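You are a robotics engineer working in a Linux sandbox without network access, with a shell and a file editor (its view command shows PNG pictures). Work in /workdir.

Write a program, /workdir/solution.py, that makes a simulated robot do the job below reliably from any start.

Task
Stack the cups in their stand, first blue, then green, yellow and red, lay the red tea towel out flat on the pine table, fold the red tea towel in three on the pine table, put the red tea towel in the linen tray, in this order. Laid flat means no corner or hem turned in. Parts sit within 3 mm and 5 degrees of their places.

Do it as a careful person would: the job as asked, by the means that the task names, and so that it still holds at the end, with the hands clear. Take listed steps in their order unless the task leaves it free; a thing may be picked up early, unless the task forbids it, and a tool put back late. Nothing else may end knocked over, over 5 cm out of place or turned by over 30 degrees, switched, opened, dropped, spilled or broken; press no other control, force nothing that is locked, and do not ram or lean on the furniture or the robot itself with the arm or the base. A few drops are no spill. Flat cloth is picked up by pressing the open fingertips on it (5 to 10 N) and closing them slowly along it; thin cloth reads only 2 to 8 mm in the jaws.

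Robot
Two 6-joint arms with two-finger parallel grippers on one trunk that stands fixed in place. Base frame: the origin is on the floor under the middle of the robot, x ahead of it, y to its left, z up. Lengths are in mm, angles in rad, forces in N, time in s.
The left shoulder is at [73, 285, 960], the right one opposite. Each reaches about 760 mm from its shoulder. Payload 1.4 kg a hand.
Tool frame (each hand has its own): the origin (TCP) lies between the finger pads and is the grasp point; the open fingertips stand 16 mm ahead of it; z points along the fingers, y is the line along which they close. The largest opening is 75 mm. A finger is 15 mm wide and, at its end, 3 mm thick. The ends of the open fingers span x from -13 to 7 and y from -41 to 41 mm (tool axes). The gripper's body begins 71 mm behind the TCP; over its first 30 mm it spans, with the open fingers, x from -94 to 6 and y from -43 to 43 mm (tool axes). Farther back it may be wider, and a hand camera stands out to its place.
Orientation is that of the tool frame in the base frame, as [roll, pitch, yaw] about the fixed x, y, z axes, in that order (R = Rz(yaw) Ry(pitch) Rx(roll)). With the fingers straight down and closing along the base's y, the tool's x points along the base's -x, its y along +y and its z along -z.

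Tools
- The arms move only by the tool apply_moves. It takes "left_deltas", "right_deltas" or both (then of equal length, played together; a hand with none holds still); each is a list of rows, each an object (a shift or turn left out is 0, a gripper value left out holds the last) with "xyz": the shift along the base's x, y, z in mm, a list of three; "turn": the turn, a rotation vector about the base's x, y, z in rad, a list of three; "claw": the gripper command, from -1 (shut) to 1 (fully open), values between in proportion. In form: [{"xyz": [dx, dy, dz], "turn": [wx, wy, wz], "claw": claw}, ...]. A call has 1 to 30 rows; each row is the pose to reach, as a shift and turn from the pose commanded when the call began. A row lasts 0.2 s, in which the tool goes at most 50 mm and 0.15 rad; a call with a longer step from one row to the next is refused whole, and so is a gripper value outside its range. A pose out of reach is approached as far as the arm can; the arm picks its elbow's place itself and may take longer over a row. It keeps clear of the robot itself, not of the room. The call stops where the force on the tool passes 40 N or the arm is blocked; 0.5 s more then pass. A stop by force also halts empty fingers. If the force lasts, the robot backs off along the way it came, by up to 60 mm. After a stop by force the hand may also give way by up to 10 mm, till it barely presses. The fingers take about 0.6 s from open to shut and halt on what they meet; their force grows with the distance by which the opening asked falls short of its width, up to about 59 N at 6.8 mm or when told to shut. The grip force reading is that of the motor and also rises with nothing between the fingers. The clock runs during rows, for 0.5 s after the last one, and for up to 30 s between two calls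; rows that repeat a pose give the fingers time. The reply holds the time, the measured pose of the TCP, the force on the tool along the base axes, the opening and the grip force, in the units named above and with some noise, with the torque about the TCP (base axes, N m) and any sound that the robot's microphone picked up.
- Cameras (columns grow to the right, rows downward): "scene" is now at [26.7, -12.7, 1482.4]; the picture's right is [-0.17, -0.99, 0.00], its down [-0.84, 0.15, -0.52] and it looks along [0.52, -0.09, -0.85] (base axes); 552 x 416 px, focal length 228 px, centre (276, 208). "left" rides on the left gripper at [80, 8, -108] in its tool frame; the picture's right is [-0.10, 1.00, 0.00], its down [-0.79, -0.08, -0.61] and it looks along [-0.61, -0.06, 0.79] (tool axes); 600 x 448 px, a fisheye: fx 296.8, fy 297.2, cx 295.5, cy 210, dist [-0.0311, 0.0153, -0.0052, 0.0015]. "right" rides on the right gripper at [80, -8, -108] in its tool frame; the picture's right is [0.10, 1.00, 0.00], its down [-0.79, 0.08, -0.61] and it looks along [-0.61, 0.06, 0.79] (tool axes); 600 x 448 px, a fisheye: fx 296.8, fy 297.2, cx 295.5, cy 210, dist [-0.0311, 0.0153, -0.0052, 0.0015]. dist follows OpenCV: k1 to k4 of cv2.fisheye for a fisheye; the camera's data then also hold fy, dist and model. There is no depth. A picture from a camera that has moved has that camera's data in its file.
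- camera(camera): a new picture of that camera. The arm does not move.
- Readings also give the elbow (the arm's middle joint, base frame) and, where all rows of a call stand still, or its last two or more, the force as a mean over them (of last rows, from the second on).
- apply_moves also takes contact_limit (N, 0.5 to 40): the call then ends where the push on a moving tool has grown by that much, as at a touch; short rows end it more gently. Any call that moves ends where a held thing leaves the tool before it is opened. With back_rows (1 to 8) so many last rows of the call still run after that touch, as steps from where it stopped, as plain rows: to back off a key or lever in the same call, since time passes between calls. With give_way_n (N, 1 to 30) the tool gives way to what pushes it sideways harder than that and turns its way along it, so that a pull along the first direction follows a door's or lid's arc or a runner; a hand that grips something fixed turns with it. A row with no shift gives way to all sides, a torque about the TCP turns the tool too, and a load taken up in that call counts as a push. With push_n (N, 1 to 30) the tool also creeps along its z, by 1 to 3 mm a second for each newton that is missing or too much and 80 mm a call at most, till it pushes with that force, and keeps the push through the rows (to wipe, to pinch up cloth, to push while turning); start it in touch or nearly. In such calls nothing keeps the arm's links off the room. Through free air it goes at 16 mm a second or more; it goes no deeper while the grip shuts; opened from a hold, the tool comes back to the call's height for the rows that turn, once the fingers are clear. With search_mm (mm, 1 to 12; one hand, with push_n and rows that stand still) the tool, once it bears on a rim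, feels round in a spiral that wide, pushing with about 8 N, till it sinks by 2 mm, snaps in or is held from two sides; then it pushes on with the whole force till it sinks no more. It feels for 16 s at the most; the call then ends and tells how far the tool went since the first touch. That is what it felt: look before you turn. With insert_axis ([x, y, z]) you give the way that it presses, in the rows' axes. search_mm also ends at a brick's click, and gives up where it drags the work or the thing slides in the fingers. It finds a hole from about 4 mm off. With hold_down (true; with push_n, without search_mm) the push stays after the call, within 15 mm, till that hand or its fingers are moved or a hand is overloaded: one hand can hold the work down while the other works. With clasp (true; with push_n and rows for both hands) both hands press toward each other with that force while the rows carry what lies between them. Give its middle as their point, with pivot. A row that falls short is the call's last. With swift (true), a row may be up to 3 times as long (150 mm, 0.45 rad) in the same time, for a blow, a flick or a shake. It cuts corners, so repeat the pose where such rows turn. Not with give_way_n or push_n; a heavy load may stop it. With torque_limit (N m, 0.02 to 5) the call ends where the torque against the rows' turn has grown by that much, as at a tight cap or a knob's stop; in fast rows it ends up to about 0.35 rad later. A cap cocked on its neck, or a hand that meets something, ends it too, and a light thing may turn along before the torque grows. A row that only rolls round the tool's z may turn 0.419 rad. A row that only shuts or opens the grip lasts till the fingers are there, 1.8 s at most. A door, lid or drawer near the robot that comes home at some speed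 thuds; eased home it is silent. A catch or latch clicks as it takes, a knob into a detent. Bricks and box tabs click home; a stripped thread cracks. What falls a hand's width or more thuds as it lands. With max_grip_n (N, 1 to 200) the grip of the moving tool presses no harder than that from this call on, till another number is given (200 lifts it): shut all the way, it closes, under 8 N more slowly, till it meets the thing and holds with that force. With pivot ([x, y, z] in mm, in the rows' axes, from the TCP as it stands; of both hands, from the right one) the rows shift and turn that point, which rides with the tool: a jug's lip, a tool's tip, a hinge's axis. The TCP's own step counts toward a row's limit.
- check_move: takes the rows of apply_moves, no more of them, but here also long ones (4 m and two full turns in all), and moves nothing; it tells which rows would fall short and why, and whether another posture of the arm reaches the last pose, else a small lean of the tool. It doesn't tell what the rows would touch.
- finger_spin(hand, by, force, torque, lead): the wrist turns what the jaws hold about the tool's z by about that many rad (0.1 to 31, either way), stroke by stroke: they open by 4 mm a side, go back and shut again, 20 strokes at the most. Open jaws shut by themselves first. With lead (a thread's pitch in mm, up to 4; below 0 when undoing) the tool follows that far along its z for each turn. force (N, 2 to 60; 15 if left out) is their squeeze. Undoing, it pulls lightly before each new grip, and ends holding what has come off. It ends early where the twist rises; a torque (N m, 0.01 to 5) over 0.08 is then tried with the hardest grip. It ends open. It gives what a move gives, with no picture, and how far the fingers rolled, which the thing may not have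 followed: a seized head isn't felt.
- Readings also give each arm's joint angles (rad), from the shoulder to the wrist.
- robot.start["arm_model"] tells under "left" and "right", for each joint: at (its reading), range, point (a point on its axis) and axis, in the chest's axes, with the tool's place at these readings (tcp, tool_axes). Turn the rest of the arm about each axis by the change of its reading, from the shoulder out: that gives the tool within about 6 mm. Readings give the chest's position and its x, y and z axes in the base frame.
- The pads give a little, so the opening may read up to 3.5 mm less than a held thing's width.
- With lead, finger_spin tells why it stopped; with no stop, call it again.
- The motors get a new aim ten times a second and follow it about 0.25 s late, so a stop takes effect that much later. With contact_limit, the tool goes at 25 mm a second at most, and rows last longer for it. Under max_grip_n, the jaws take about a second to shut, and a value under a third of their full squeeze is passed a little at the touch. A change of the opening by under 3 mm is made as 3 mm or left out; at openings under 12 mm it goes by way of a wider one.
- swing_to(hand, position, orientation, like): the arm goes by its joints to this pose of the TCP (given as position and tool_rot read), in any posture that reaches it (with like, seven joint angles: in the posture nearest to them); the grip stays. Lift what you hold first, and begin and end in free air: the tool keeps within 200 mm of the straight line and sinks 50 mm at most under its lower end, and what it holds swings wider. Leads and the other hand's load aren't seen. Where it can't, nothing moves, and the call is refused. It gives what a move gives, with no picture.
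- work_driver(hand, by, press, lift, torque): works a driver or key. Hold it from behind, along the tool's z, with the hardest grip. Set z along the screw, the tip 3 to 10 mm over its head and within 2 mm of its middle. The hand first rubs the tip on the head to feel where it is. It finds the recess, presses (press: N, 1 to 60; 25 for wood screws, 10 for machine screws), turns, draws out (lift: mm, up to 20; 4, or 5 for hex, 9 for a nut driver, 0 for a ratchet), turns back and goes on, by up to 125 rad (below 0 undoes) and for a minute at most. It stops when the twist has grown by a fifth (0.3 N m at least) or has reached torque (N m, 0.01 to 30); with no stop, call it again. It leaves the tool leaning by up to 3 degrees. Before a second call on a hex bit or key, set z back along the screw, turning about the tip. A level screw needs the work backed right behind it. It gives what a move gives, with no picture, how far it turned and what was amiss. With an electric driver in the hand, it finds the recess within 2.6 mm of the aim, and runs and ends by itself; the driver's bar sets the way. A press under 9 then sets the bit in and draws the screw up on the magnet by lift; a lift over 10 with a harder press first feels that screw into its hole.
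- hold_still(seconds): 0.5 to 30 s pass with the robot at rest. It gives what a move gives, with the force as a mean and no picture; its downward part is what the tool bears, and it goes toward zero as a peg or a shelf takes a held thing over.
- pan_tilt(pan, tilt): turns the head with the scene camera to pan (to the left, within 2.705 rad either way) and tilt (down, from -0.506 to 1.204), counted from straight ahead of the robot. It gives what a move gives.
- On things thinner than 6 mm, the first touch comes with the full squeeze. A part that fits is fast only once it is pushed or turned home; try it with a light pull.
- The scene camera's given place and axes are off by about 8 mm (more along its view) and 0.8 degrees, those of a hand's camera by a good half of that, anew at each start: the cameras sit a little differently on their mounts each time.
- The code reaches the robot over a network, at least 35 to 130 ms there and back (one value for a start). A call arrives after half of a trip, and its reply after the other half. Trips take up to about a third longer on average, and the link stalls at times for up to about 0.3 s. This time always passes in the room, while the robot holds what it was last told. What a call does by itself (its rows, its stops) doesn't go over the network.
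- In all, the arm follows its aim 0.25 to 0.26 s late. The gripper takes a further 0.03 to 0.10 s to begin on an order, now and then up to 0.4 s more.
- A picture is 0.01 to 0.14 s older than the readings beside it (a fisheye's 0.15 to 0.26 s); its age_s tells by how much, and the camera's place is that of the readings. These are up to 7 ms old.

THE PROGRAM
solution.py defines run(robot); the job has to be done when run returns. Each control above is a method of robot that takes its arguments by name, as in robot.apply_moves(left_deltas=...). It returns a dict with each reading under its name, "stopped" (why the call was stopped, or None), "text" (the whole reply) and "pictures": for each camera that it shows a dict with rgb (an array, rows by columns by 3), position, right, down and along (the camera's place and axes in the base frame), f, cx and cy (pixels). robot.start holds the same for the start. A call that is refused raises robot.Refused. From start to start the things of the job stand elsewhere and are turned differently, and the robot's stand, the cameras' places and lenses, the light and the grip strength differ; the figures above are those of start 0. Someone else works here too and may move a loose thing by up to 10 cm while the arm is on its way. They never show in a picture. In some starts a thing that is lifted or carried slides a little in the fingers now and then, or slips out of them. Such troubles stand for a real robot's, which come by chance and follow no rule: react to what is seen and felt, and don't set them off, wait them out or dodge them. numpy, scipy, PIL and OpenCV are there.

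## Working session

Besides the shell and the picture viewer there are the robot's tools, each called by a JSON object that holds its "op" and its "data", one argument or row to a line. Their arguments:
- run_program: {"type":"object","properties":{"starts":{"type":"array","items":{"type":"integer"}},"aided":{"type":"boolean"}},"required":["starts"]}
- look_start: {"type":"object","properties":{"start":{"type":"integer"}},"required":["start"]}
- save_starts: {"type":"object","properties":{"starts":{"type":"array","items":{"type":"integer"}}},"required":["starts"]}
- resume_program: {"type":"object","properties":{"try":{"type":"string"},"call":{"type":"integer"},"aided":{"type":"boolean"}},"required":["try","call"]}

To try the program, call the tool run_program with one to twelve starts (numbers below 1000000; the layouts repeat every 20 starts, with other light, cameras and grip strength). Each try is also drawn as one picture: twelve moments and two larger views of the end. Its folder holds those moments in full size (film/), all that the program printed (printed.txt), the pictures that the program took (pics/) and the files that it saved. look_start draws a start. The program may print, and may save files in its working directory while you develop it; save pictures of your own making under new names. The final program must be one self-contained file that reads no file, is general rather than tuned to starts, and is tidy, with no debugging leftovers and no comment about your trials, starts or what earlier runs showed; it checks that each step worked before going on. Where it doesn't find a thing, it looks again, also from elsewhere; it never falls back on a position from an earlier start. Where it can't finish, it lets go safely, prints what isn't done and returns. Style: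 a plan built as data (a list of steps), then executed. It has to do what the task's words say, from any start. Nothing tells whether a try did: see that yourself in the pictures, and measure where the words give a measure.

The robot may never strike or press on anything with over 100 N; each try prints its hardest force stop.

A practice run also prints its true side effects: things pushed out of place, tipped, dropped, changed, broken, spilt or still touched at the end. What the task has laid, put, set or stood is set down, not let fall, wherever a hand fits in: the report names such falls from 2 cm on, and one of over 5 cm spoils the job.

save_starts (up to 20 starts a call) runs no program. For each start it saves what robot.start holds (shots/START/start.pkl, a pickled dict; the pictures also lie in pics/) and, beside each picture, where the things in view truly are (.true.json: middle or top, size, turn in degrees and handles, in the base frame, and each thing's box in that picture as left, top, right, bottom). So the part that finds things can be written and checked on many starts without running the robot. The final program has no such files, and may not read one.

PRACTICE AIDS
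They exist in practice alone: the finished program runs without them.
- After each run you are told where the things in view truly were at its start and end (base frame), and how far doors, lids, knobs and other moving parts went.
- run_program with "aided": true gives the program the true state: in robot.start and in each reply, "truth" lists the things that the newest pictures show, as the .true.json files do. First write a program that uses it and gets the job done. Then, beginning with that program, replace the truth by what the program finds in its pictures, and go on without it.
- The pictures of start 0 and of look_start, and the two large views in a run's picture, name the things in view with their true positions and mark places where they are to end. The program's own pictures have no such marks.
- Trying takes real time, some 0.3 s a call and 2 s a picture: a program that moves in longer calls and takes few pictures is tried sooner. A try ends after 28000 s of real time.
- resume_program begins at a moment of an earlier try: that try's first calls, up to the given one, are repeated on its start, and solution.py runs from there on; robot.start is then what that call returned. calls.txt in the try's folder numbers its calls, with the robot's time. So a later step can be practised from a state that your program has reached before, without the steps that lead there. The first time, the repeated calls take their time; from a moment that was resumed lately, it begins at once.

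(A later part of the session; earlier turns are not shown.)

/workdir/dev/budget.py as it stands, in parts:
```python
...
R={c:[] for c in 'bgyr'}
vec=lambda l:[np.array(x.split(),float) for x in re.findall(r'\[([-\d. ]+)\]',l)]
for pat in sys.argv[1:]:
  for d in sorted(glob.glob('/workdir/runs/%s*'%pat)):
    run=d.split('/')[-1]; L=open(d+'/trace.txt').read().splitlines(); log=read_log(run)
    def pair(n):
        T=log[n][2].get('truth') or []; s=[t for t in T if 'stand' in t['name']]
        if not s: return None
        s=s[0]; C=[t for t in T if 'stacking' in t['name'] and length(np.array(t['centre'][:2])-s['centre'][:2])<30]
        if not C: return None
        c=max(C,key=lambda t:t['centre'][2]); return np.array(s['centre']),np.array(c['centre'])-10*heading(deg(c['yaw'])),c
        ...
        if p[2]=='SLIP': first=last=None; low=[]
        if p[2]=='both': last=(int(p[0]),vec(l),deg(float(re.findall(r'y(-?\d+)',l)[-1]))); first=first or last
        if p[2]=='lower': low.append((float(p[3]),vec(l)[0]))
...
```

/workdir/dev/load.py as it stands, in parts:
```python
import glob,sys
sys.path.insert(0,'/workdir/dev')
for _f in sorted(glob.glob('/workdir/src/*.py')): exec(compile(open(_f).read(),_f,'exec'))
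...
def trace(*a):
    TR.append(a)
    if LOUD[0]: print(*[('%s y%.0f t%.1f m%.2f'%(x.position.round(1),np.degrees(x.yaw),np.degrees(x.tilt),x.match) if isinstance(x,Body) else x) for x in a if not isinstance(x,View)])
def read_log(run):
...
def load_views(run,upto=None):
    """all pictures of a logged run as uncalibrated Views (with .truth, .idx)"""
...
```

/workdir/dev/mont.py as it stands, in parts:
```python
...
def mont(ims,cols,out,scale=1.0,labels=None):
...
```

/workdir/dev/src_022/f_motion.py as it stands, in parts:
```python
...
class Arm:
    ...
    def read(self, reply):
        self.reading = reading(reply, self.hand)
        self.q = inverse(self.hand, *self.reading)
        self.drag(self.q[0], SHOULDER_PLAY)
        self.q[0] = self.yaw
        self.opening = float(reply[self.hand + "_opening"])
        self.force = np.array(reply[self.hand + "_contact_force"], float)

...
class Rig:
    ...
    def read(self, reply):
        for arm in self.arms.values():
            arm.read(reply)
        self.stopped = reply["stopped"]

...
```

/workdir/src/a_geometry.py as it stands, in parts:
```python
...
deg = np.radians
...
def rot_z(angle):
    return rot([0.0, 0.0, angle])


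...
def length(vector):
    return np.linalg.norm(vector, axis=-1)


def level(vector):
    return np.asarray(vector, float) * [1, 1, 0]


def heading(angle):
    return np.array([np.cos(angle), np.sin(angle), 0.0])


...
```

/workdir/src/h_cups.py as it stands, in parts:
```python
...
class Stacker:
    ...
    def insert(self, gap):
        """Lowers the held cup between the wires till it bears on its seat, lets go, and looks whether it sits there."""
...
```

```bash
cd /workdir; cat > dev/budget2.py <<'EOF'
import sys; sys.path.insert(0,'/workdir/dev')
from load import *
import re
vec=lambda l:[np.array(x.split(),float) for x in re.findall(r'\[([-\d. ]+)\]',l)]
rows=[]
for pat in sys.argv[1:]:
  for d in sorted(glob.glob('/workdir/runs/%s*'%pat)):
    run=d.split('/')[-1]; L=open(d+'/trace.txt').read().splitlines(); log=read_log(run); col=None
    for l in L:
        p=l.split()
        if len(p)<3: continue
        if p[2]=='ADVANCE': col='bgyr'.index(p[3][0])
        if p[2]=='both':
            T=log[int(p[0])][2].get('truth') or []; s=[t for t in T if 'stand' in t['name']]; C=[t for t in T if 'stacking' in t['name'] and t['centre'][2]>900]
            if not s or not C: continue
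            v=vec(l); yaw=deg(float(re.findall(r'y(-?\d+)',l)[-1])); c=C[0]; e=lambda x:(rot_z(-yaw)@level(x))[:2]
            if length(e(v[3]-s[0]['centre']))>16: continue
            rows.append((run,col,*e(v[0]-(np.array(c['centre'])-10*heading(deg(c['yaw'])))),*e(v[3]-s[0]['centre'])))
runs=sorted({r[0] for r in rows}); H=np.full((len(runs),4,4),np.nan)
for i,run in enumerate(runs):
    for c in range(4):
        x=[r[2:] for r in rows if r[0]==run and r[1]==c]
        if x: H[i,c]=np.mean(x,0)
H=H[~np.isnan(H).any((1,2))]
for k,n in enumerate(['held x','held y','wire x','wire y']):
    X=H[:,:,k]; print(n,'mean per colour',X.mean(0),'between starts',X.mean(1).std().round(2),'within',(X-X.mean(0)-X.mean(1,keepdims=True)+X.mean()).std(0)*1.15)
for k in (0,1):
    X=H[:,:,k]-H[:,:,2+k]; print('diff',k,X.mean(0),'between starts',X.mean(1).std().round(2),'within',(X-X.mean(0)-X.mean(1,keepdims=True)+X.mean()).std(0)*1.15)
EOF
python3 dev/budget2.py 039 032 031; grep -n "def fit_wires" -A32 src/d_things.py; sed -n 1,176p src/b_view.py | grep -nE "def |class "
```

```text
held x mean per colour [-5.2  -4.55 -4.48 -3.96] between starts 1.8 within [0.7  0.79 0.73 0.51]
held y mean per colour [0.67 0.97 1.09 1.01] between starts 1.99 within [0.84 0.58 0.74 0.7 ]
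wire x mean per colour [-5.03 -4.15 -4.09 -5.97] between starts 2.33 within [1.5  1.48 1.47 2.11]
wire y mean per colour [0.37 0.57 0.83 0.33] between starts 2.08 within [1.06 0.65 0.99 0.95]
diff 0 [-0.17 -0.41 -0.39  2.01] between starts 1.63 within [1.72 1.84 1.82 2.12]
diff 1 [0.29 0.4  0.25 0.69] between starts 0.66 within [0.63 0.57 0.47 0.72]
376:def fit_wires(stand, views, hidden, shifts, turns):
377-    """The stand moved by the best of the shifts (in its own axes) and turns."""
378-    changes = list(product(shifts, turns))
379-    stands = [Body(stand.world(shift), stand.axes @ rot_z(turn)) for shift, turn in changes]
380-    scores = sum(wire_scores(view, stands, clear_of(view, hidden)) for view in views) / len(views)
381-    weights = np.exp((scores - scores.max()) / 0.006)
382-    best = stands[scores.argmax()]
383-    weights *= [abs(wrap(other.yaw - best.yaw)) < 0.15 for other in stands]
384-    turn = np.average([wrap(other.yaw - best.yaw) for other in stands], 0, weights)
385-    return Body(np.average([other.position for other in stands], 0, weights), best.axes @ rot_z(turn), scores.max())
386-
387-
388-def fit_disc(stand, view, hidden):
389-    """The stand's place by the rim of its grey disc."""
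390-    clear = clear_of(view, hidden)
391-
392-    def marks(view, body, reach):
393-        return outline_marks(view, greyness(view), clear, body.world(STAND_DISC), reach)
394-
395-    return fit_body(stand, np.r_[6.0, 6.0, 2.0, 1e-4, 1e-4, 1e-4], [view], marks, (15.0, 6.0, 3.0, 2.0))
396-
397-
398-def stand_spots(views, table, colours):
399-    """Where the stand may be: under the pile of these cups or, without any, at a grey disc."""
400-    if colours:
401-        spots = cup_spots(colours[-1], views, table, seat_height(len(colours) - 1))
402-        return [spot for spot in spots if shows_walls(views, colours[:-1], spot)]
403-    grid = table.grid(3.0, 8.0)
404-    plan, seen = plan_of(views, greyness, grid, [TABLE_Z + STAND_FLOOR])
405-    return find_spots(plan * seen, grid, 38, 45, 60)
406-
407-
408-def stand_at(spot, views, hidden, storeys):
9:def sample(image, pixels, outside=0.0):
18:def blur(image, sigma):
22:def ramp(values, low, high):
26:class View:
29:    def __init__(self, name, picture, arm=None):
46:    def lens(self):
51:    def pixel_grid(self):
54:    def bent(self, angle):
58:    def project(self, points):
65:    def own_rays(self, pixels):
77:    def rays(self, pixels):
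80:    def on_plane(self, pixels, z):
84:    def look(self, image, points, outside=0.0):
87:    def sees(self, points):
90:    def features(self):
93:    def normals(self, points, outward):
103:    def cover(self, points, grow=0):
110:    def mask_gripper(self, position, axes):
117:def derived(make):
120:    def image(view, *options):
127:def box(xs, ys, zs):
131:def lattice(corners, step):
137:def gripper_parts(opening):
149:def strongest_step(profiles, offsets, sharpness=0.3):
156:def finger_tip_pixels(views):
```

```bash
cd /workdir; python3 - <<'EOF'
import sys; sys.path.insert(0,'/workdir/dev')
from load import *
ims=[];lab=[]
for s in (145,151):
    run='039_start%d'%s; L=[l.split() for l in open('runs/%s/trace.txt'%run)]; C=[]
    for p in L:
        if len(p)>2 and p[2]=='both': c=int(p[0])
        if len(p)>3 and p[2]=='DONE' and p[3]=='stack': C.append(c)
    log,V=load_views(run,set(C))
    for v in V: ims.append(cv2.resize(v.rgb[0:300,210:390,::-1],None,fx=2.2,fy=2.2,interpolation=cv2.INTER_CUBIC)); lab.append('%d %d'%(s,v.idx))
mont(ims,4,'view/m.png',1.0,lab)
EOF
sed -n 346,375p src/d_things.py; sed -n 84,126p src/b_view.py
```

```text
@derived
def thin_things(view):
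    """Per pixel, from 0 to 1: how much it stands out from the broad background, as a wire does."""
    off = blur(np.log(view.rgb + np.float32(8)) - np.log(cv2.medianBlur(view.rgb, 25) + np.float32(8)), 0.7)
    contrast = np.abs(off.mean(2)) + 1.5 * np.abs(off[..., 0] - off[..., 2])
    return ramp(cv2.morphologyEx(contrast, cv2.MORPH_CLOSE, np.ones((1, 3))), 0.05, 0.3)


def wire_scores(view, stands, clear):
    """For each candidate pose of the stand, how well its wires lie on thin things in the picture."""
    wires = wire_points(np.arange(18.0, STAND_HEIGHT, 5.0)).reshape(-1, 3)
    points = np.array([stand.world(wires) for stand in stands])
    aside = unit(np.cross(stands[0].position - view.position, UP))
    pixel = length(stands[0].position - view.position) / view.focal[0]
    thin = thin_things(view)
    on = np.mean([view.look(thin, points + share * WIRE_RADIUS * aside) for share in (-0.6, 0, 0.6)], 0)
    off = np.minimum(*[view.look(thin, points + side * (WIRE_RADIUS + 2 * pixel) * aside) for side in (1, -1)])
    return ((on - off) * view.look(clear, points)).mean(1)


def clear_of(view, hidden):
    """1 where a picture shows neither the hand nor any of the convex point sets."""
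    clear = view.clear.copy()
    for points in hidden:
        clear[view.cover(points, 3)] = 0
    return clear


    def look(self, image, points, outside=0.0):
        return sample(image, self.project(points), outside)

    def sees(self, points):
        return self.look(self.clear, points) > 0.99

    def features(self):
        return np.dstack([0.7 * self.light, 1.5 * self.chroma])

    def normals(self, points, outward):
        """Pixels of outline points and the outline's unit normals there, pointing outward.

        outward holds two world vectors for each point: the tangent, and a way out of the shape."""
        pixels = self.project(points)
        tangent = unit(self.project(points + outward[:, 0]) - pixels)
        normal = np.c_[-tangent[:, 1], tangent[:, 0]]
        away = ((self.project(points + outward[:, 1]) - pixels) * normal).sum(1)
        return pixels, normal * np.where(away < 0, -1, 1)[:, None]

    def cover(self, points, grow=0):
        """Mask of the convex hull of world points."""
        mask = np.zeros(self.light.shape, np.uint8)
        pixels = np.clip(self.project(points.reshape(-1, 3)), -2000, 2000)
        cv2.fillConvexPoly(mask, cv2.convexHull(np.round(pixels * 8).astype(np.int32)), 1, shift=3)
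        return cv2.dilate(mask, np.ones((2 * grow + 1,) * 2, np.uint8)) > 0

    def mask_gripper(self, position, axes):
        """Marks the pixels that this camera's own hand covers."""
        self.clear = self.lens()
        for part in gripper_parts(self.opening)[:5]:
            self.clear[self.cover(position + lattice(part, 15.0) @ axes.T, 3)] = 0


def derived(make):
    """Lets a view keep the last two images that were made from it."""
    @wraps(make)
    def image(view, *options):
        if (make, options) not in view.derived:
            view.derived = dict([*view.derived.items(), ((make, options), make(view, *options).astype(np.float32))][-2:])
        return view.derived[make, options]
    return image
```

View /workdir/view/m.png

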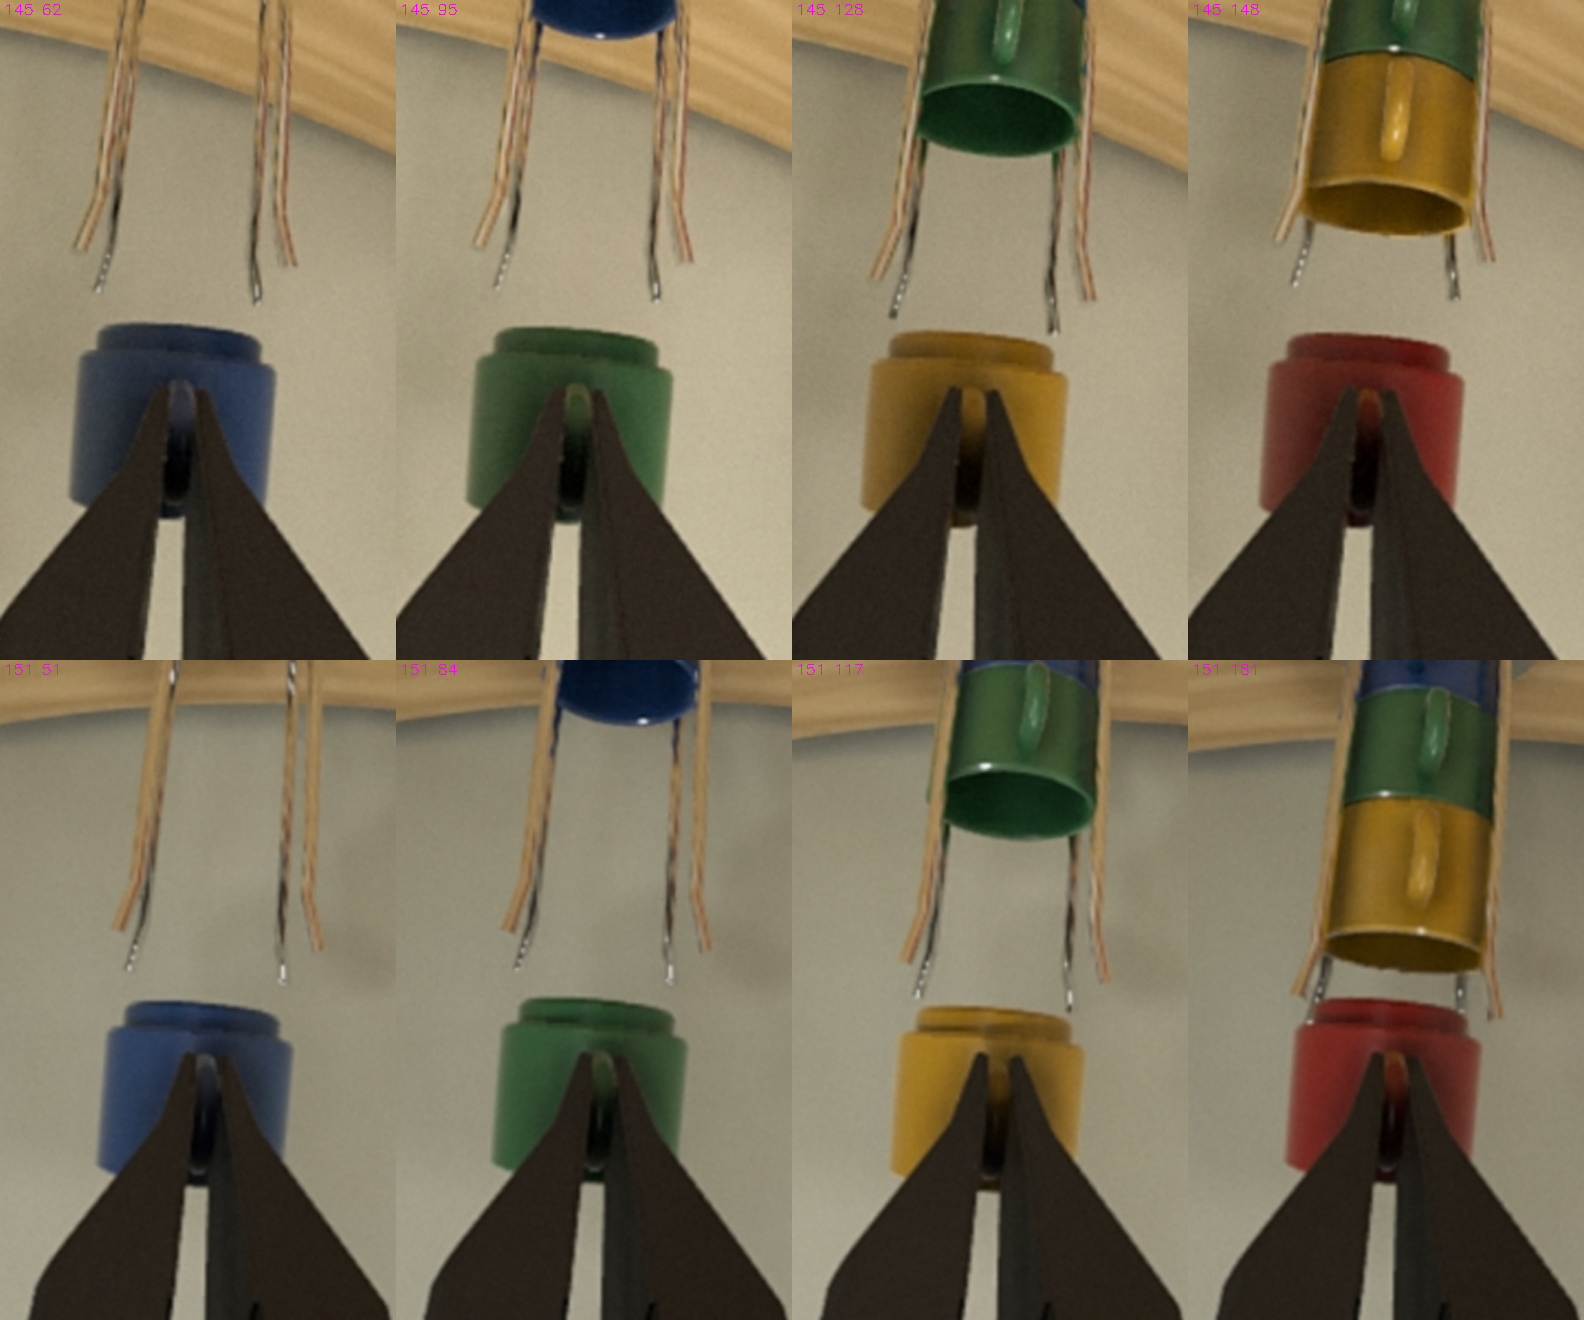

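```bash
cd /workdir; cp -r src src_bak_039; wc -l src/*; cat dev/build.sh; ls dev; ls runs | tail -30
```

```text
   147 src/a_geometry.py
   176 src/b_view.py
   239 src/c_calibration.py
   467 src/d_things.py
   112 src/e_room.py
   173 src/f_motion.py
   164 src/g_worker.py
   364 src/h_cups.py
   243 src/i_pinching.py
    90 src/j_outline.py
   423 src/k_towel.py
    55 src/l_plan.py
  2653 total
#!/bin/bash
# build.sh experiment.py... : sources + harness + experiment
cd /workdir; cat src/[a-y]*.py dev/harness.py "$@" > solution.py; python3 -m py_compile solution.py && wc -l solution.py
ba.py
base0.py
budget.py
budget2.py
build.sh
calcheck.py
calib.py
cam0.py
corn.py
crowns.py
crowns2.py
drop.py
e1.py
e10.py
e11.py
e12.py
e13.py
e14.py
e15.py
e2.py
e3.py
e4.py
e5.py
e6.py
e7.py
e8.py
e9.py
edit.py
fake.py
fake2.py
fitflat.py
flat.py
flaw.py
handles0.pkl
handles1.pkl
handleset.py
handleset2.py
handletest.py
handleviews.pkl
hangs.py
harness.py
heapview.py
ht2.py
ht3.py
ins.py
intray.py
jointfit.py
jointfit_g.py
k_towel_rib.py
kin.py
load.py
lying.py
mont.py
offs.py
outl.py
overlay.py
pics.py
plan.py
plancheck.py
plantest.py
pnp.py
reach.py
short.py
sidetest.py
spots.py
src_022
stiff.py
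stocktest.py
sumt.py
surv.py
tailpos.py
tails.py
thingcheck.py
traycheck.py
tw.py
v.py
032_start121
032_start127
032_start128
032_start129
032_start130
032_start131
032_start132
032_start134
032_start135
032_start137
032_start138
032_start139
033_start139
034_start139
035_start131
036_start131
037_start138
038_start103
039_start140
039_start141
039_start142
039_start143
039_start144
039_start145
039_start146
039_start147
039_start148
039_start149
039_start150
039_start151
```

```bash
cd /workdir; cat src/h_cups.py
```

```text
# ---------------------------------------------------------------- stacking the cups

HANDLE_GRIP = np.array([45.0, 0.0, 29.0]), tool(np.pi, deg(55))
HANDLE_OPENING, RELEASE_OPENING, HANDLE_BACK, BODY_GRIP_HEIGHT = 36.0, 22.0, 26.0, 33.0
HANDLE_WIDTHS, BODY_WIDTHS = (2.5, 10.0), (47.0, 59.0)
HOVER, CUP_GRIP_FORCE = STAND_HEIGHT + 12, 25.0


def claw_for(opening):
    return min(opening / 37.5 - 1, 1.0)


def pose_on(body, grip):
    """World pose of a grip that is given in a body's axes."""
    return body.world(grip[0]), body.axes @ grip[1]


def grip_of(body, pose):
    return body.local(pose[0]), body.axes.T @ pose[1]


def body_in(pose, grip):
    """Where a body is that a hand at this pose holds by this grip."""
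    axes = pose[1] @ grip[1].T
    return Body(pose[0] - axes @ grip[0], axes)


def load_of(grip):
    return (CUP_HULL - grip[0]) @ grip[1]


class Stacker:
    """Puts cups into the stand. The wires leave room only for a cup held by its handle, so a cup
    whose handle is out of reach, or that stands in the hand's way, is first set down elsewhere."""

    def __init__(self, worker, shift_towel, hand="right"):
        self.worker, self.rig, self.shift_towel = worker, worker.rig, shift_towel
        self.hand, self.arm = hand, worker.arms[hand]
        self.held = None

    @property
    def room(self):
        return self.worker.room

    @property
    def next_seat(self):
        return seat_height(len(self.room.stacked))

    def way_in_free(self, gap, heights):
        poses = [pose_on(self.room.seat(gap, height), HANDLE_GRIP) for height in (self.next_seat - 4, HOVER + 10)]
        poses += [shifted(pose, HANDLE_BACK * self.room.seat(gap, 0).axes[:, 0]) for pose in poses]
        return all(self.worker.fits(self.hand, pose, heights, hand_points(HANDLE_OPENING), 2.0) for pose in poses)

    def in_the_way(self, gap, colour):
        """The things that keep the hand from lowering this cup through a gap; None if it is out of reach."""
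        loose, fixed = set(self.room.cups) - {colour} | {"towel"}, {"stand", colour}
        if not self.way_in_free(gap, self.room.heights(loose | fixed)):
            return None
        return [name for name in sorted(loose) if not self.way_in_free(gap, self.room.heights(loose - {name} | fixed, 12.0))]

    def choose_gap(self, colour):
        def cost(gap):
            blocking = self.in_the_way(gap, colour)
            if blocking is None:
                return np.inf
            handle = self.room.seat(gap, 0).axes[:, 0]
            turn = abs(wrap(bearing(-handle) - bearing(self.room.stand.position - SHOULDER[self.hand])))
            unlike = any(other != gap for other in self.room.stacked.values())
            return 2 * turn + 0.5 * len(blocking) + 2 * ("towel" in blocking) + 3 * unlike

        gap = min(range(4), key=cost)
        if cost(gap) == np.inf:
            raise Failure("the stand is out of reach")
        return gap

    def handle_free(self, cup, heights):
        """Whether the hand can come at the cup's handle and lift it."""
        pose = pose_on(cup, HANDLE_GRIP)
        poses = pose, shifted(pose, HANDLE_BACK * cup.axes[:, 0]), shifted(pose, 130 * UP)
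        return cup.tilt < deg(6) and all(
            self.worker.fits(self.hand, pose, heights, hand_points(HANDLE_OPENING), 5.0, 0.12) for pose in poses)

    def body_grips(self, cup, heights):
        """Grips from above that keep the fingers off the handle and have room, the best first."""
        grips = []
        for turn, lean in product(deg([-40, -25, -10, 10, 25, 40, 130, 145, 160, 180, 200, 215, 230]), deg([0, 12, 24, 36, 45])):
            grip = BODY_GRIP_HEIGHT * UP, tool(turn, lean)
            if self.has_room(cup, grip, heights):
                grips.append((lean + 0.2 * np.abs(self.arm.solve(pose_on(cup, grip))[4:]).sum(), grip))
        return [grip for _, grip in sorted(grips, key=lambda entry: entry[0])]

    def edge_risk(self, spots):
        """How much of the table is lacking for a cup to tumble on, should it slip while it is lifted there."""
        return np.maximum(self.room.table.outside(spots + 90 * unit(level(SHOULDER[self.hand] - spots))) + 120, 0)

    def free_spots(self, colour, gap, wary=False):
        """Where a cup can stand flat and clear of the hand's way to the stand; the near and safe spots first."""
        room, seat = self.room, self.room.seat(gap, 0)
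        spots = room.table.grid(20.0, 45.0).reshape(-1, 3)
        around = room.heights({colour}, 52.0, wary)[room.cells(spots)]
        if room.board:
            spots[room.board.outside(spots) < -32, 2] = BOARD_TOP
        along, aside = seat.local(spots)[:, :2].T
        free = (around <= spots[:, 2]) & (length(spots - seat.position) > 130)
        free &= (along < 0) | (along > 290) | (np.abs(aside) > 95)
        spots = spots[free & (length(level(spots - SHOULDER[self.hand])) < 580)]
        return spots[np.argsort(length(spots - room.cups[colour].position) + 4 * self.edge_risk(spots))]

    def places(self, colour, gap, wary=False):
        """Ways to stand a cup on the free spots with its handle in reach."""
        spots, heights = self.free_spots(colour, gap, wary), self.room.heights({colour}, 12.0, wary)
        for turns in ((0, 25, -25), (50, -50, 75, -75)):
            for spot, turn in product(spots, deg(turns)):
                place = replace(self.room.cups[colour], position=spot, axes=rot_z(bearing(SHOULDER[self.hand] - spot) + turn))
                if self.handle_free(place, heights):
                    yield place

    def has_room(self, cup, grip, heights):
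        pose = pose_on(cup, grip)
        return self.arm.reaches(shifted(pose, 50 * UP), 0.06) and self.worker.fits(self.hand, pose, heights, hand_points(75.0))

    def plan_move(self, colour, gap):
        """A grip on the cup's body and a place to stand it, or None."""
        cup, heights = self.room.cups[colour], self.room.heights({colour}, 12.0)
        if cup.toppled:
            return self.plan_righting(colour, gap, heights)
        grips = self.body_grips(cup, heights) or self.body_grips(cup, self.room.heights({colour}, 4.0))
        return first((grip, place) for place in (self.places(colour, gap) if grips else ())
                     for grip in grips if self.has_room(place, grip, heights))

    def plan_righting(self, colour, gap, heights):
        """A grip across a toppled cup, and a place where the hand, leaning the other way, leaves it
        with its mouth about a quarter turn higher. None if there is no room for that."""
        cup, close = self.room.cups[colour], self.room.heights({colour}, 4.0)
        yaws = [bearing(cup.axes[:, 2])] if cup.lying else cup.yaw + deg([125, -125, 0, 40, -40])
        spots = self.free_spots(colour, gap)[:40:3]
        for swing, yaw, way, lean in product(deg([90, 78, 66, 0]), yaws, (1, -1), deg([45, 35, 25, 15, 5])):
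            axes = tool(yaw + (way < 0) * np.pi, -way * lean)
            grip = grip_of(cup, (cup.world(CUP_MIDDLE) - 5 * axes[:, 2], axes))
            for spot, turn in product(spots if self.has_room(cup, grip, close) else (), deg([0, 45, -45, 90, -90])):
                axes = tool(bearing(spot - SHOULDER[self.hand]) + turn, way * (swing - lean)) @ grip[1].T
                place = Cup(spot - level(axes @ CUP_MIDDLE) - (CUP_BODY @ axes[2]).min() * UP, axes)
                if self.has_room(place, grip, heights):
                    return grip, place
        return None

    def see_cup(self, colour, doubt, from_above=False):
        """Measures a cup anew with the hand's camera; from above, its handle too."""
        view, old = self.rig.look(self.hand), self.room.cups[colour]
        fit = fit_cup(old, colour, view, doubt, 0.1) if doubt else fit_side(old, colour, view)
        cup = Cup(fit.position, fit.axes, fit.match, old.votes)
        cup = cup.voted(handle_scores(fit, view)) if from_above else cup
        trace("see", colour, view, old, cup, cup.sure)
        if cup.match < 0.55:
            raise Slip("the %s cup is not where it was" % colour)
        self.room.cups[colour] = cup if cup.tilt > deg(5) else upright(cup)
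        return self.room.cups[colour]

    def look_over(self, colour):
        """Looks down on a cup from several sides, till it is clear where its handle points."""
        cup, heights = self.room.cups[colour], self.room.heights((), 16.0)
        for turn in bearing(cup.position - SHOULDER[self.hand]) + deg([0, 55, -55]):
            poses = ((cup.position + 110 * UP, tool(turn, lean)) for lean in deg([0, 12, 24, 36]))
            pose = not cup.sure and first(pose for pose in poses if self.worker.fits(self.hand, pose, heights, hand_points(75.0)))
            if pose:
                self.worker.travel(self.hand, pose, 1.0)
                cup = self.see_cup(colour, 18.0, True)

    def shut(self, colour, grip, widths):
        """Shuts the fingers on a cup and makes sure that they hold it."""
        opening = self.worker.grip(self.hand, -1.0, CUP_GRIP_FORCE)
        trace("shut", opening, grip[0])
        if not widths[0] < opening < widths[1]:
            raise Slip("the fingers missed the %s cup" % colour)
        self.held = colour, grip, widths

    def let_go(self):
        """Opens the hand and takes it up; a leaning hand first backs off."""
        self.held = None
        self.worker.grip(self.hand, max(self.arm.claw, claw_for(self.arm.opening + 30)))
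        pose = self.arm.pose
        if pose[1][2, 2] > -np.cos(deg(48)):
            pose = shifted(pose, -HANDLE_BACK * unit(level(pose[1][:, 2])))
        self.rig.move(self.hand, pose, shifted(pose, 55 * UP), step=14.0)

    def set_down(self, place, hover):
        """Carries the held cup low to a place, and stands it there."""
        colour, grip, _ = self.held
        pose = pose_on(place, grip)
        self.worker.travel(self.hand, shifted(pose, hover * UP), without={colour}, load=load_of(grip), wary=hover > 30)
        self.room.cups[colour] = place
        self.rig.move(self.hand, shifted(pose, -3 * UP), step=7.0, free=False)
        trace("down", self.arm.opening, self.arm.pose[0] - pose[0])
        self.let_go()

    def clear(self):
        """Stands a cup that is still held on a free spot, and takes the hand away."""
        if self.held and self.held[2][0] < self.arm.opening < self.held[2][1]:
            colour, _, widths = self.held
            gap = min(range(4), key=lambda gap: self.room.seat(gap, 0).axes[0, 0])
            place = widths == HANDLE_WIDTHS and first(self.places(colour, gap, wary=True))
            try:
                self.set_down(place or self.room.cups[colour], 45.0)
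            except Slip:
                self.let_go()
        elif self.arm.claw < 0:
            self.let_go()
        self.worker.park()

    def move_cup(self, colour, grip, place):
        planned = self.room.cups[colour]
        self.worker.travel(self.hand, shifted(pose_on(planned, grip), 55 * UP), 1.0)
        cup = self.see_cup(colour, 12.0, True)
        if length(turn_of(cup.axes @ planned.axes.T)) > deg(15):
            return
        pose = pose_on(cup, grip)
        if not self.rig.move(self.hand, shifted(pose, 40 * UP), pose, step=14.0):
            raise Slip("the hand was stopped over the %s cup" % colour)
        self.rig.settle(self.hand, 2.5, 1)
        self.shut(colour, grip_of(cup, self.arm.pose), BODY_WIDTHS)
        self.set_down(replace(place, votes=cup.votes), 22.0)
        if cup.toppled:
            self.worker.search()
        else:
            self.see_cup(colour, 10.0, True)

    def take_handle(self, colour):
        """Pinches the cup's handle and lifts it."""
        def before(cup):
            return shifted(pose_on(upright(cup), HANDLE_GRIP), HANDLE_BACK * heading(cup.yaw))

        self.worker.travel(self.hand, shifted(before(self.room.cups[colour]), 115 * UP), 1.0)
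        pose = before(self.see_cup(colour, 12.0))
        self.rig.move(self.hand, shifted(pose, 80 * UP), pose, step=20.0, claw=claw_for(HANDLE_OPENING))
        cup = upright(self.see_cup(colour, 0.0))
        self.rig.move(self.hand, pose_on(cup, HANDLE_GRIP), step=8.0)
        self.rig.settle(self.hand, 2.0, 2)
        self.shut(colour, (cup.local(self.arm.pose[0]) * [1, 0, 1], HANDLE_GRIP[1]), HANDLE_WIDTHS)
        self.rig.move(self.hand, shifted(self.arm.pose, 30 * UP), step=10.0)

    def see_held(self, view):
        """The held cup as the picture shows it, for it may have slid or tipped in the fingers."""
        colour, (point, axes), _ = self.held
        fits = []
        for pitch in deg([0, 9, -9, 20, -20]):
            guess = body_in(view.tool, (point, rot([0, pitch, 0]) @ axes))
            fits.append(fit_body(guess, np.r_[2.5, 1.5, 2.0, 0.03, 0.05, 1e-4], [view], cup_marks(colour), (6.0, 3.0, 1.5), point))
            if fits[-1].match > 0.85:
                break
        cup = max(fits, key=lambda fit: fit.match)
        tipped = length(turn_of(grip_of(cup, view.tool)[1] @ axes.T))
        trace("held", cup.match, grip_of(cup, view.tool)[0], np.degrees(turn_of(grip_of(cup, view.tool)[1] @ axes.T)), len(fits))
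        if cup.match < 0.5 or tipped > deg(8):
            raise Slip("the %s cup has slipped in the fingers" % colour)
        return cup

    def see_stand(self, view, held, gap, doubt):
        """Measures the stand by its wires; returns how far off it was. With cups in it the picture
        tells little about its distance."""
        pile, seat = list(self.room.pile().items()), self.room.seat(gap, 0)
        hidden = [held.world(CUP_BODY)] + [cup.world(CUP_MOUTH) for _, cup in pile[-1:]]
        shifts = box(np.arange(-doubt, doubt + 0.1, 1.5), np.arange(-doubt, doubt + 0.1, 0.5), [0])
        stand = fit_wires(seat, [view], hidden, shifts, deg([0.0] if pile else np.arange(-5, 5.1, 1.25)))
        off = seat.local(stand.position)
        trace("both", "", view, held, held, self.room.stand, stand, off)
        gone = any(shows_cup([view], colour, cup.position) is False for colour, cup in pile[-1:])
        if gone or stand.match < 0.17 or abs(off[1]) > 7:
            raise Slip("the stand is not where it was")
        change = [np.clip(off[0] / 2, -2, 2), off[1], 0] if pile else off
        self.room.stand = Body(seat.world(change), stand.axes @ rot_z(-gap * np.pi / 2))
        return length(off)

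    def insert(self, gap):
        """Lowers the held cup between the wires till it bears on its seat, lets go, and looks whether it sits there."""
        def over(height, back=0.0):
            seat = self.room.seat(gap, height)
            return shifted(pose_on(seat, grip), back * seat.axes[:, 0])

        def miss(height):
            return self.room.seat(gap, height).local(body_in(self.arm.pose, grip).position)

        (colour, grip, _), lowest = self.held, self.next_seat
        self.worker.travel(self.hand, over(HOVER + 10), without={colour}, load=load_of(grip))
        for doubt in (9.0, 6.0, 3.0):
            view = self.rig.look(self.hand)
            held = self.see_held(view)
            off = self.see_stand(view, held, gap, doubt)
            grip = grip_of(held, view.tool)
            aside = self.room.seat(gap, 0).local(held.position)[:2]
            self.rig.move(self.hand, over(HOVER), step=8.0)
            if off < 3.5 and length(aside) < 3.5:
                break
        for height in sorted({max(HOVER - 40, lowest + 13), lowest + 13}, reverse=True):
            moved = self.rig.move(self.hand, over(height), step=9.0)
            if moved and height == lowest + 13:
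                self.rig.settle(self.hand, 1.5, 2)
            trace("lower", height, miss(height), self.arm.force)
            if not moved or length(miss(height)) > 7.5 or self.arm.opening < HANDLE_WIDTHS[0]:
                self.rig.move(self.hand, over(HOVER + 10), step=9.0, free=False)
                raise Slip("the %s cup does not go into the stand" % colour)
        for height in (lowest + 4, lowest - 1):
            moved = self.rig.move(self.hand, over(height), step=4.0, free=False)
            trace("lower", height, miss(height), self.arm.force)
            if not moved or miss(height)[2] > 2.5:
                break
        self.held = None
        self.worker.grip(self.hand, claw_for(RELEASE_OPENING))
        self.rig.move(self.hand, over(height, HANDLE_BACK), over(lowest + 60, HANDLE_BACK + 20), step=12.0)
        view, seat = self.rig.look(self.hand), self.room.seat(gap, lowest)
        cup = fit_side(seat, colour, view)
        trace("see", colour, view, seat, cup, seat.local(cup.position))
        self.rig.move(self.hand, over(HOVER + 10, HANDLE_BACK + 20), step=20.0, claw=1.0)
        if cup.match < 0.35 or abs(cup.position[2] - seat.position[2]) > 8:
            raise Slip("the %s cup is not seen on its seat" % colour)
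        self.room.stacked[colour] = gap
        del self.room.cups[colour]

    def advance(self, colour):
        """Does the next thing that brings this cup into the stand."""
        gap = self.choose_gap(colour)
        blocking = self.in_the_way(gap, colour)
        name = "towel" if "towel" in blocking else (blocking + [colour])[0]
        trace("ADVANCE", colour, gap, blocking)
        if name != "towel":
            self.look_over(name)
        cup, move = self.room.cups[colour], name != "towel" and self.plan_move(name, gap)
        safer = move and self.edge_risk(move[1].position) < self.edge_risk(cup.position) - 40
        if name == colour and not safer and self.handle_free(cup, self.room.heights({colour})):
            self.take_handle(colour)
            self.insert(gap)
        elif move:
            self.move_cup(name, *move)
        else:
            self.make_room(name, gap)

    def make_room(self, name, gap):
        """Moves a cup that stands close to the named thing or, without one, the towel."""
        cups = self.room.cups
        for colour in cups if name in cups else ():
            if colour != name and length(cups[colour].position - cups[name].position) < 110:
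                self.look_over(colour)
                move = self.plan_move(colour, gap)
                if move and length(move[1].position - cups[name].position) > 110:
                    return self.move_cup(colour, *move)
        self.worker.park()
        return self.shift_towel()

    def stack(self, colour):
        for _ in range(14):
            self.worker.park()
            if colour not in self.room.stacked and not self.worker.all_in_place():
                self.worker.search()
            try:
                if colour not in self.room.stacked:
                    self.advance(colour)
            except Slip as slip:
                trace("SLIP", slip)
                self.clear()
                self.worker.search()
            if colour in self.room.stacked:
                return
        raise Failure("the %s cup could not be stacked" % colour)
```

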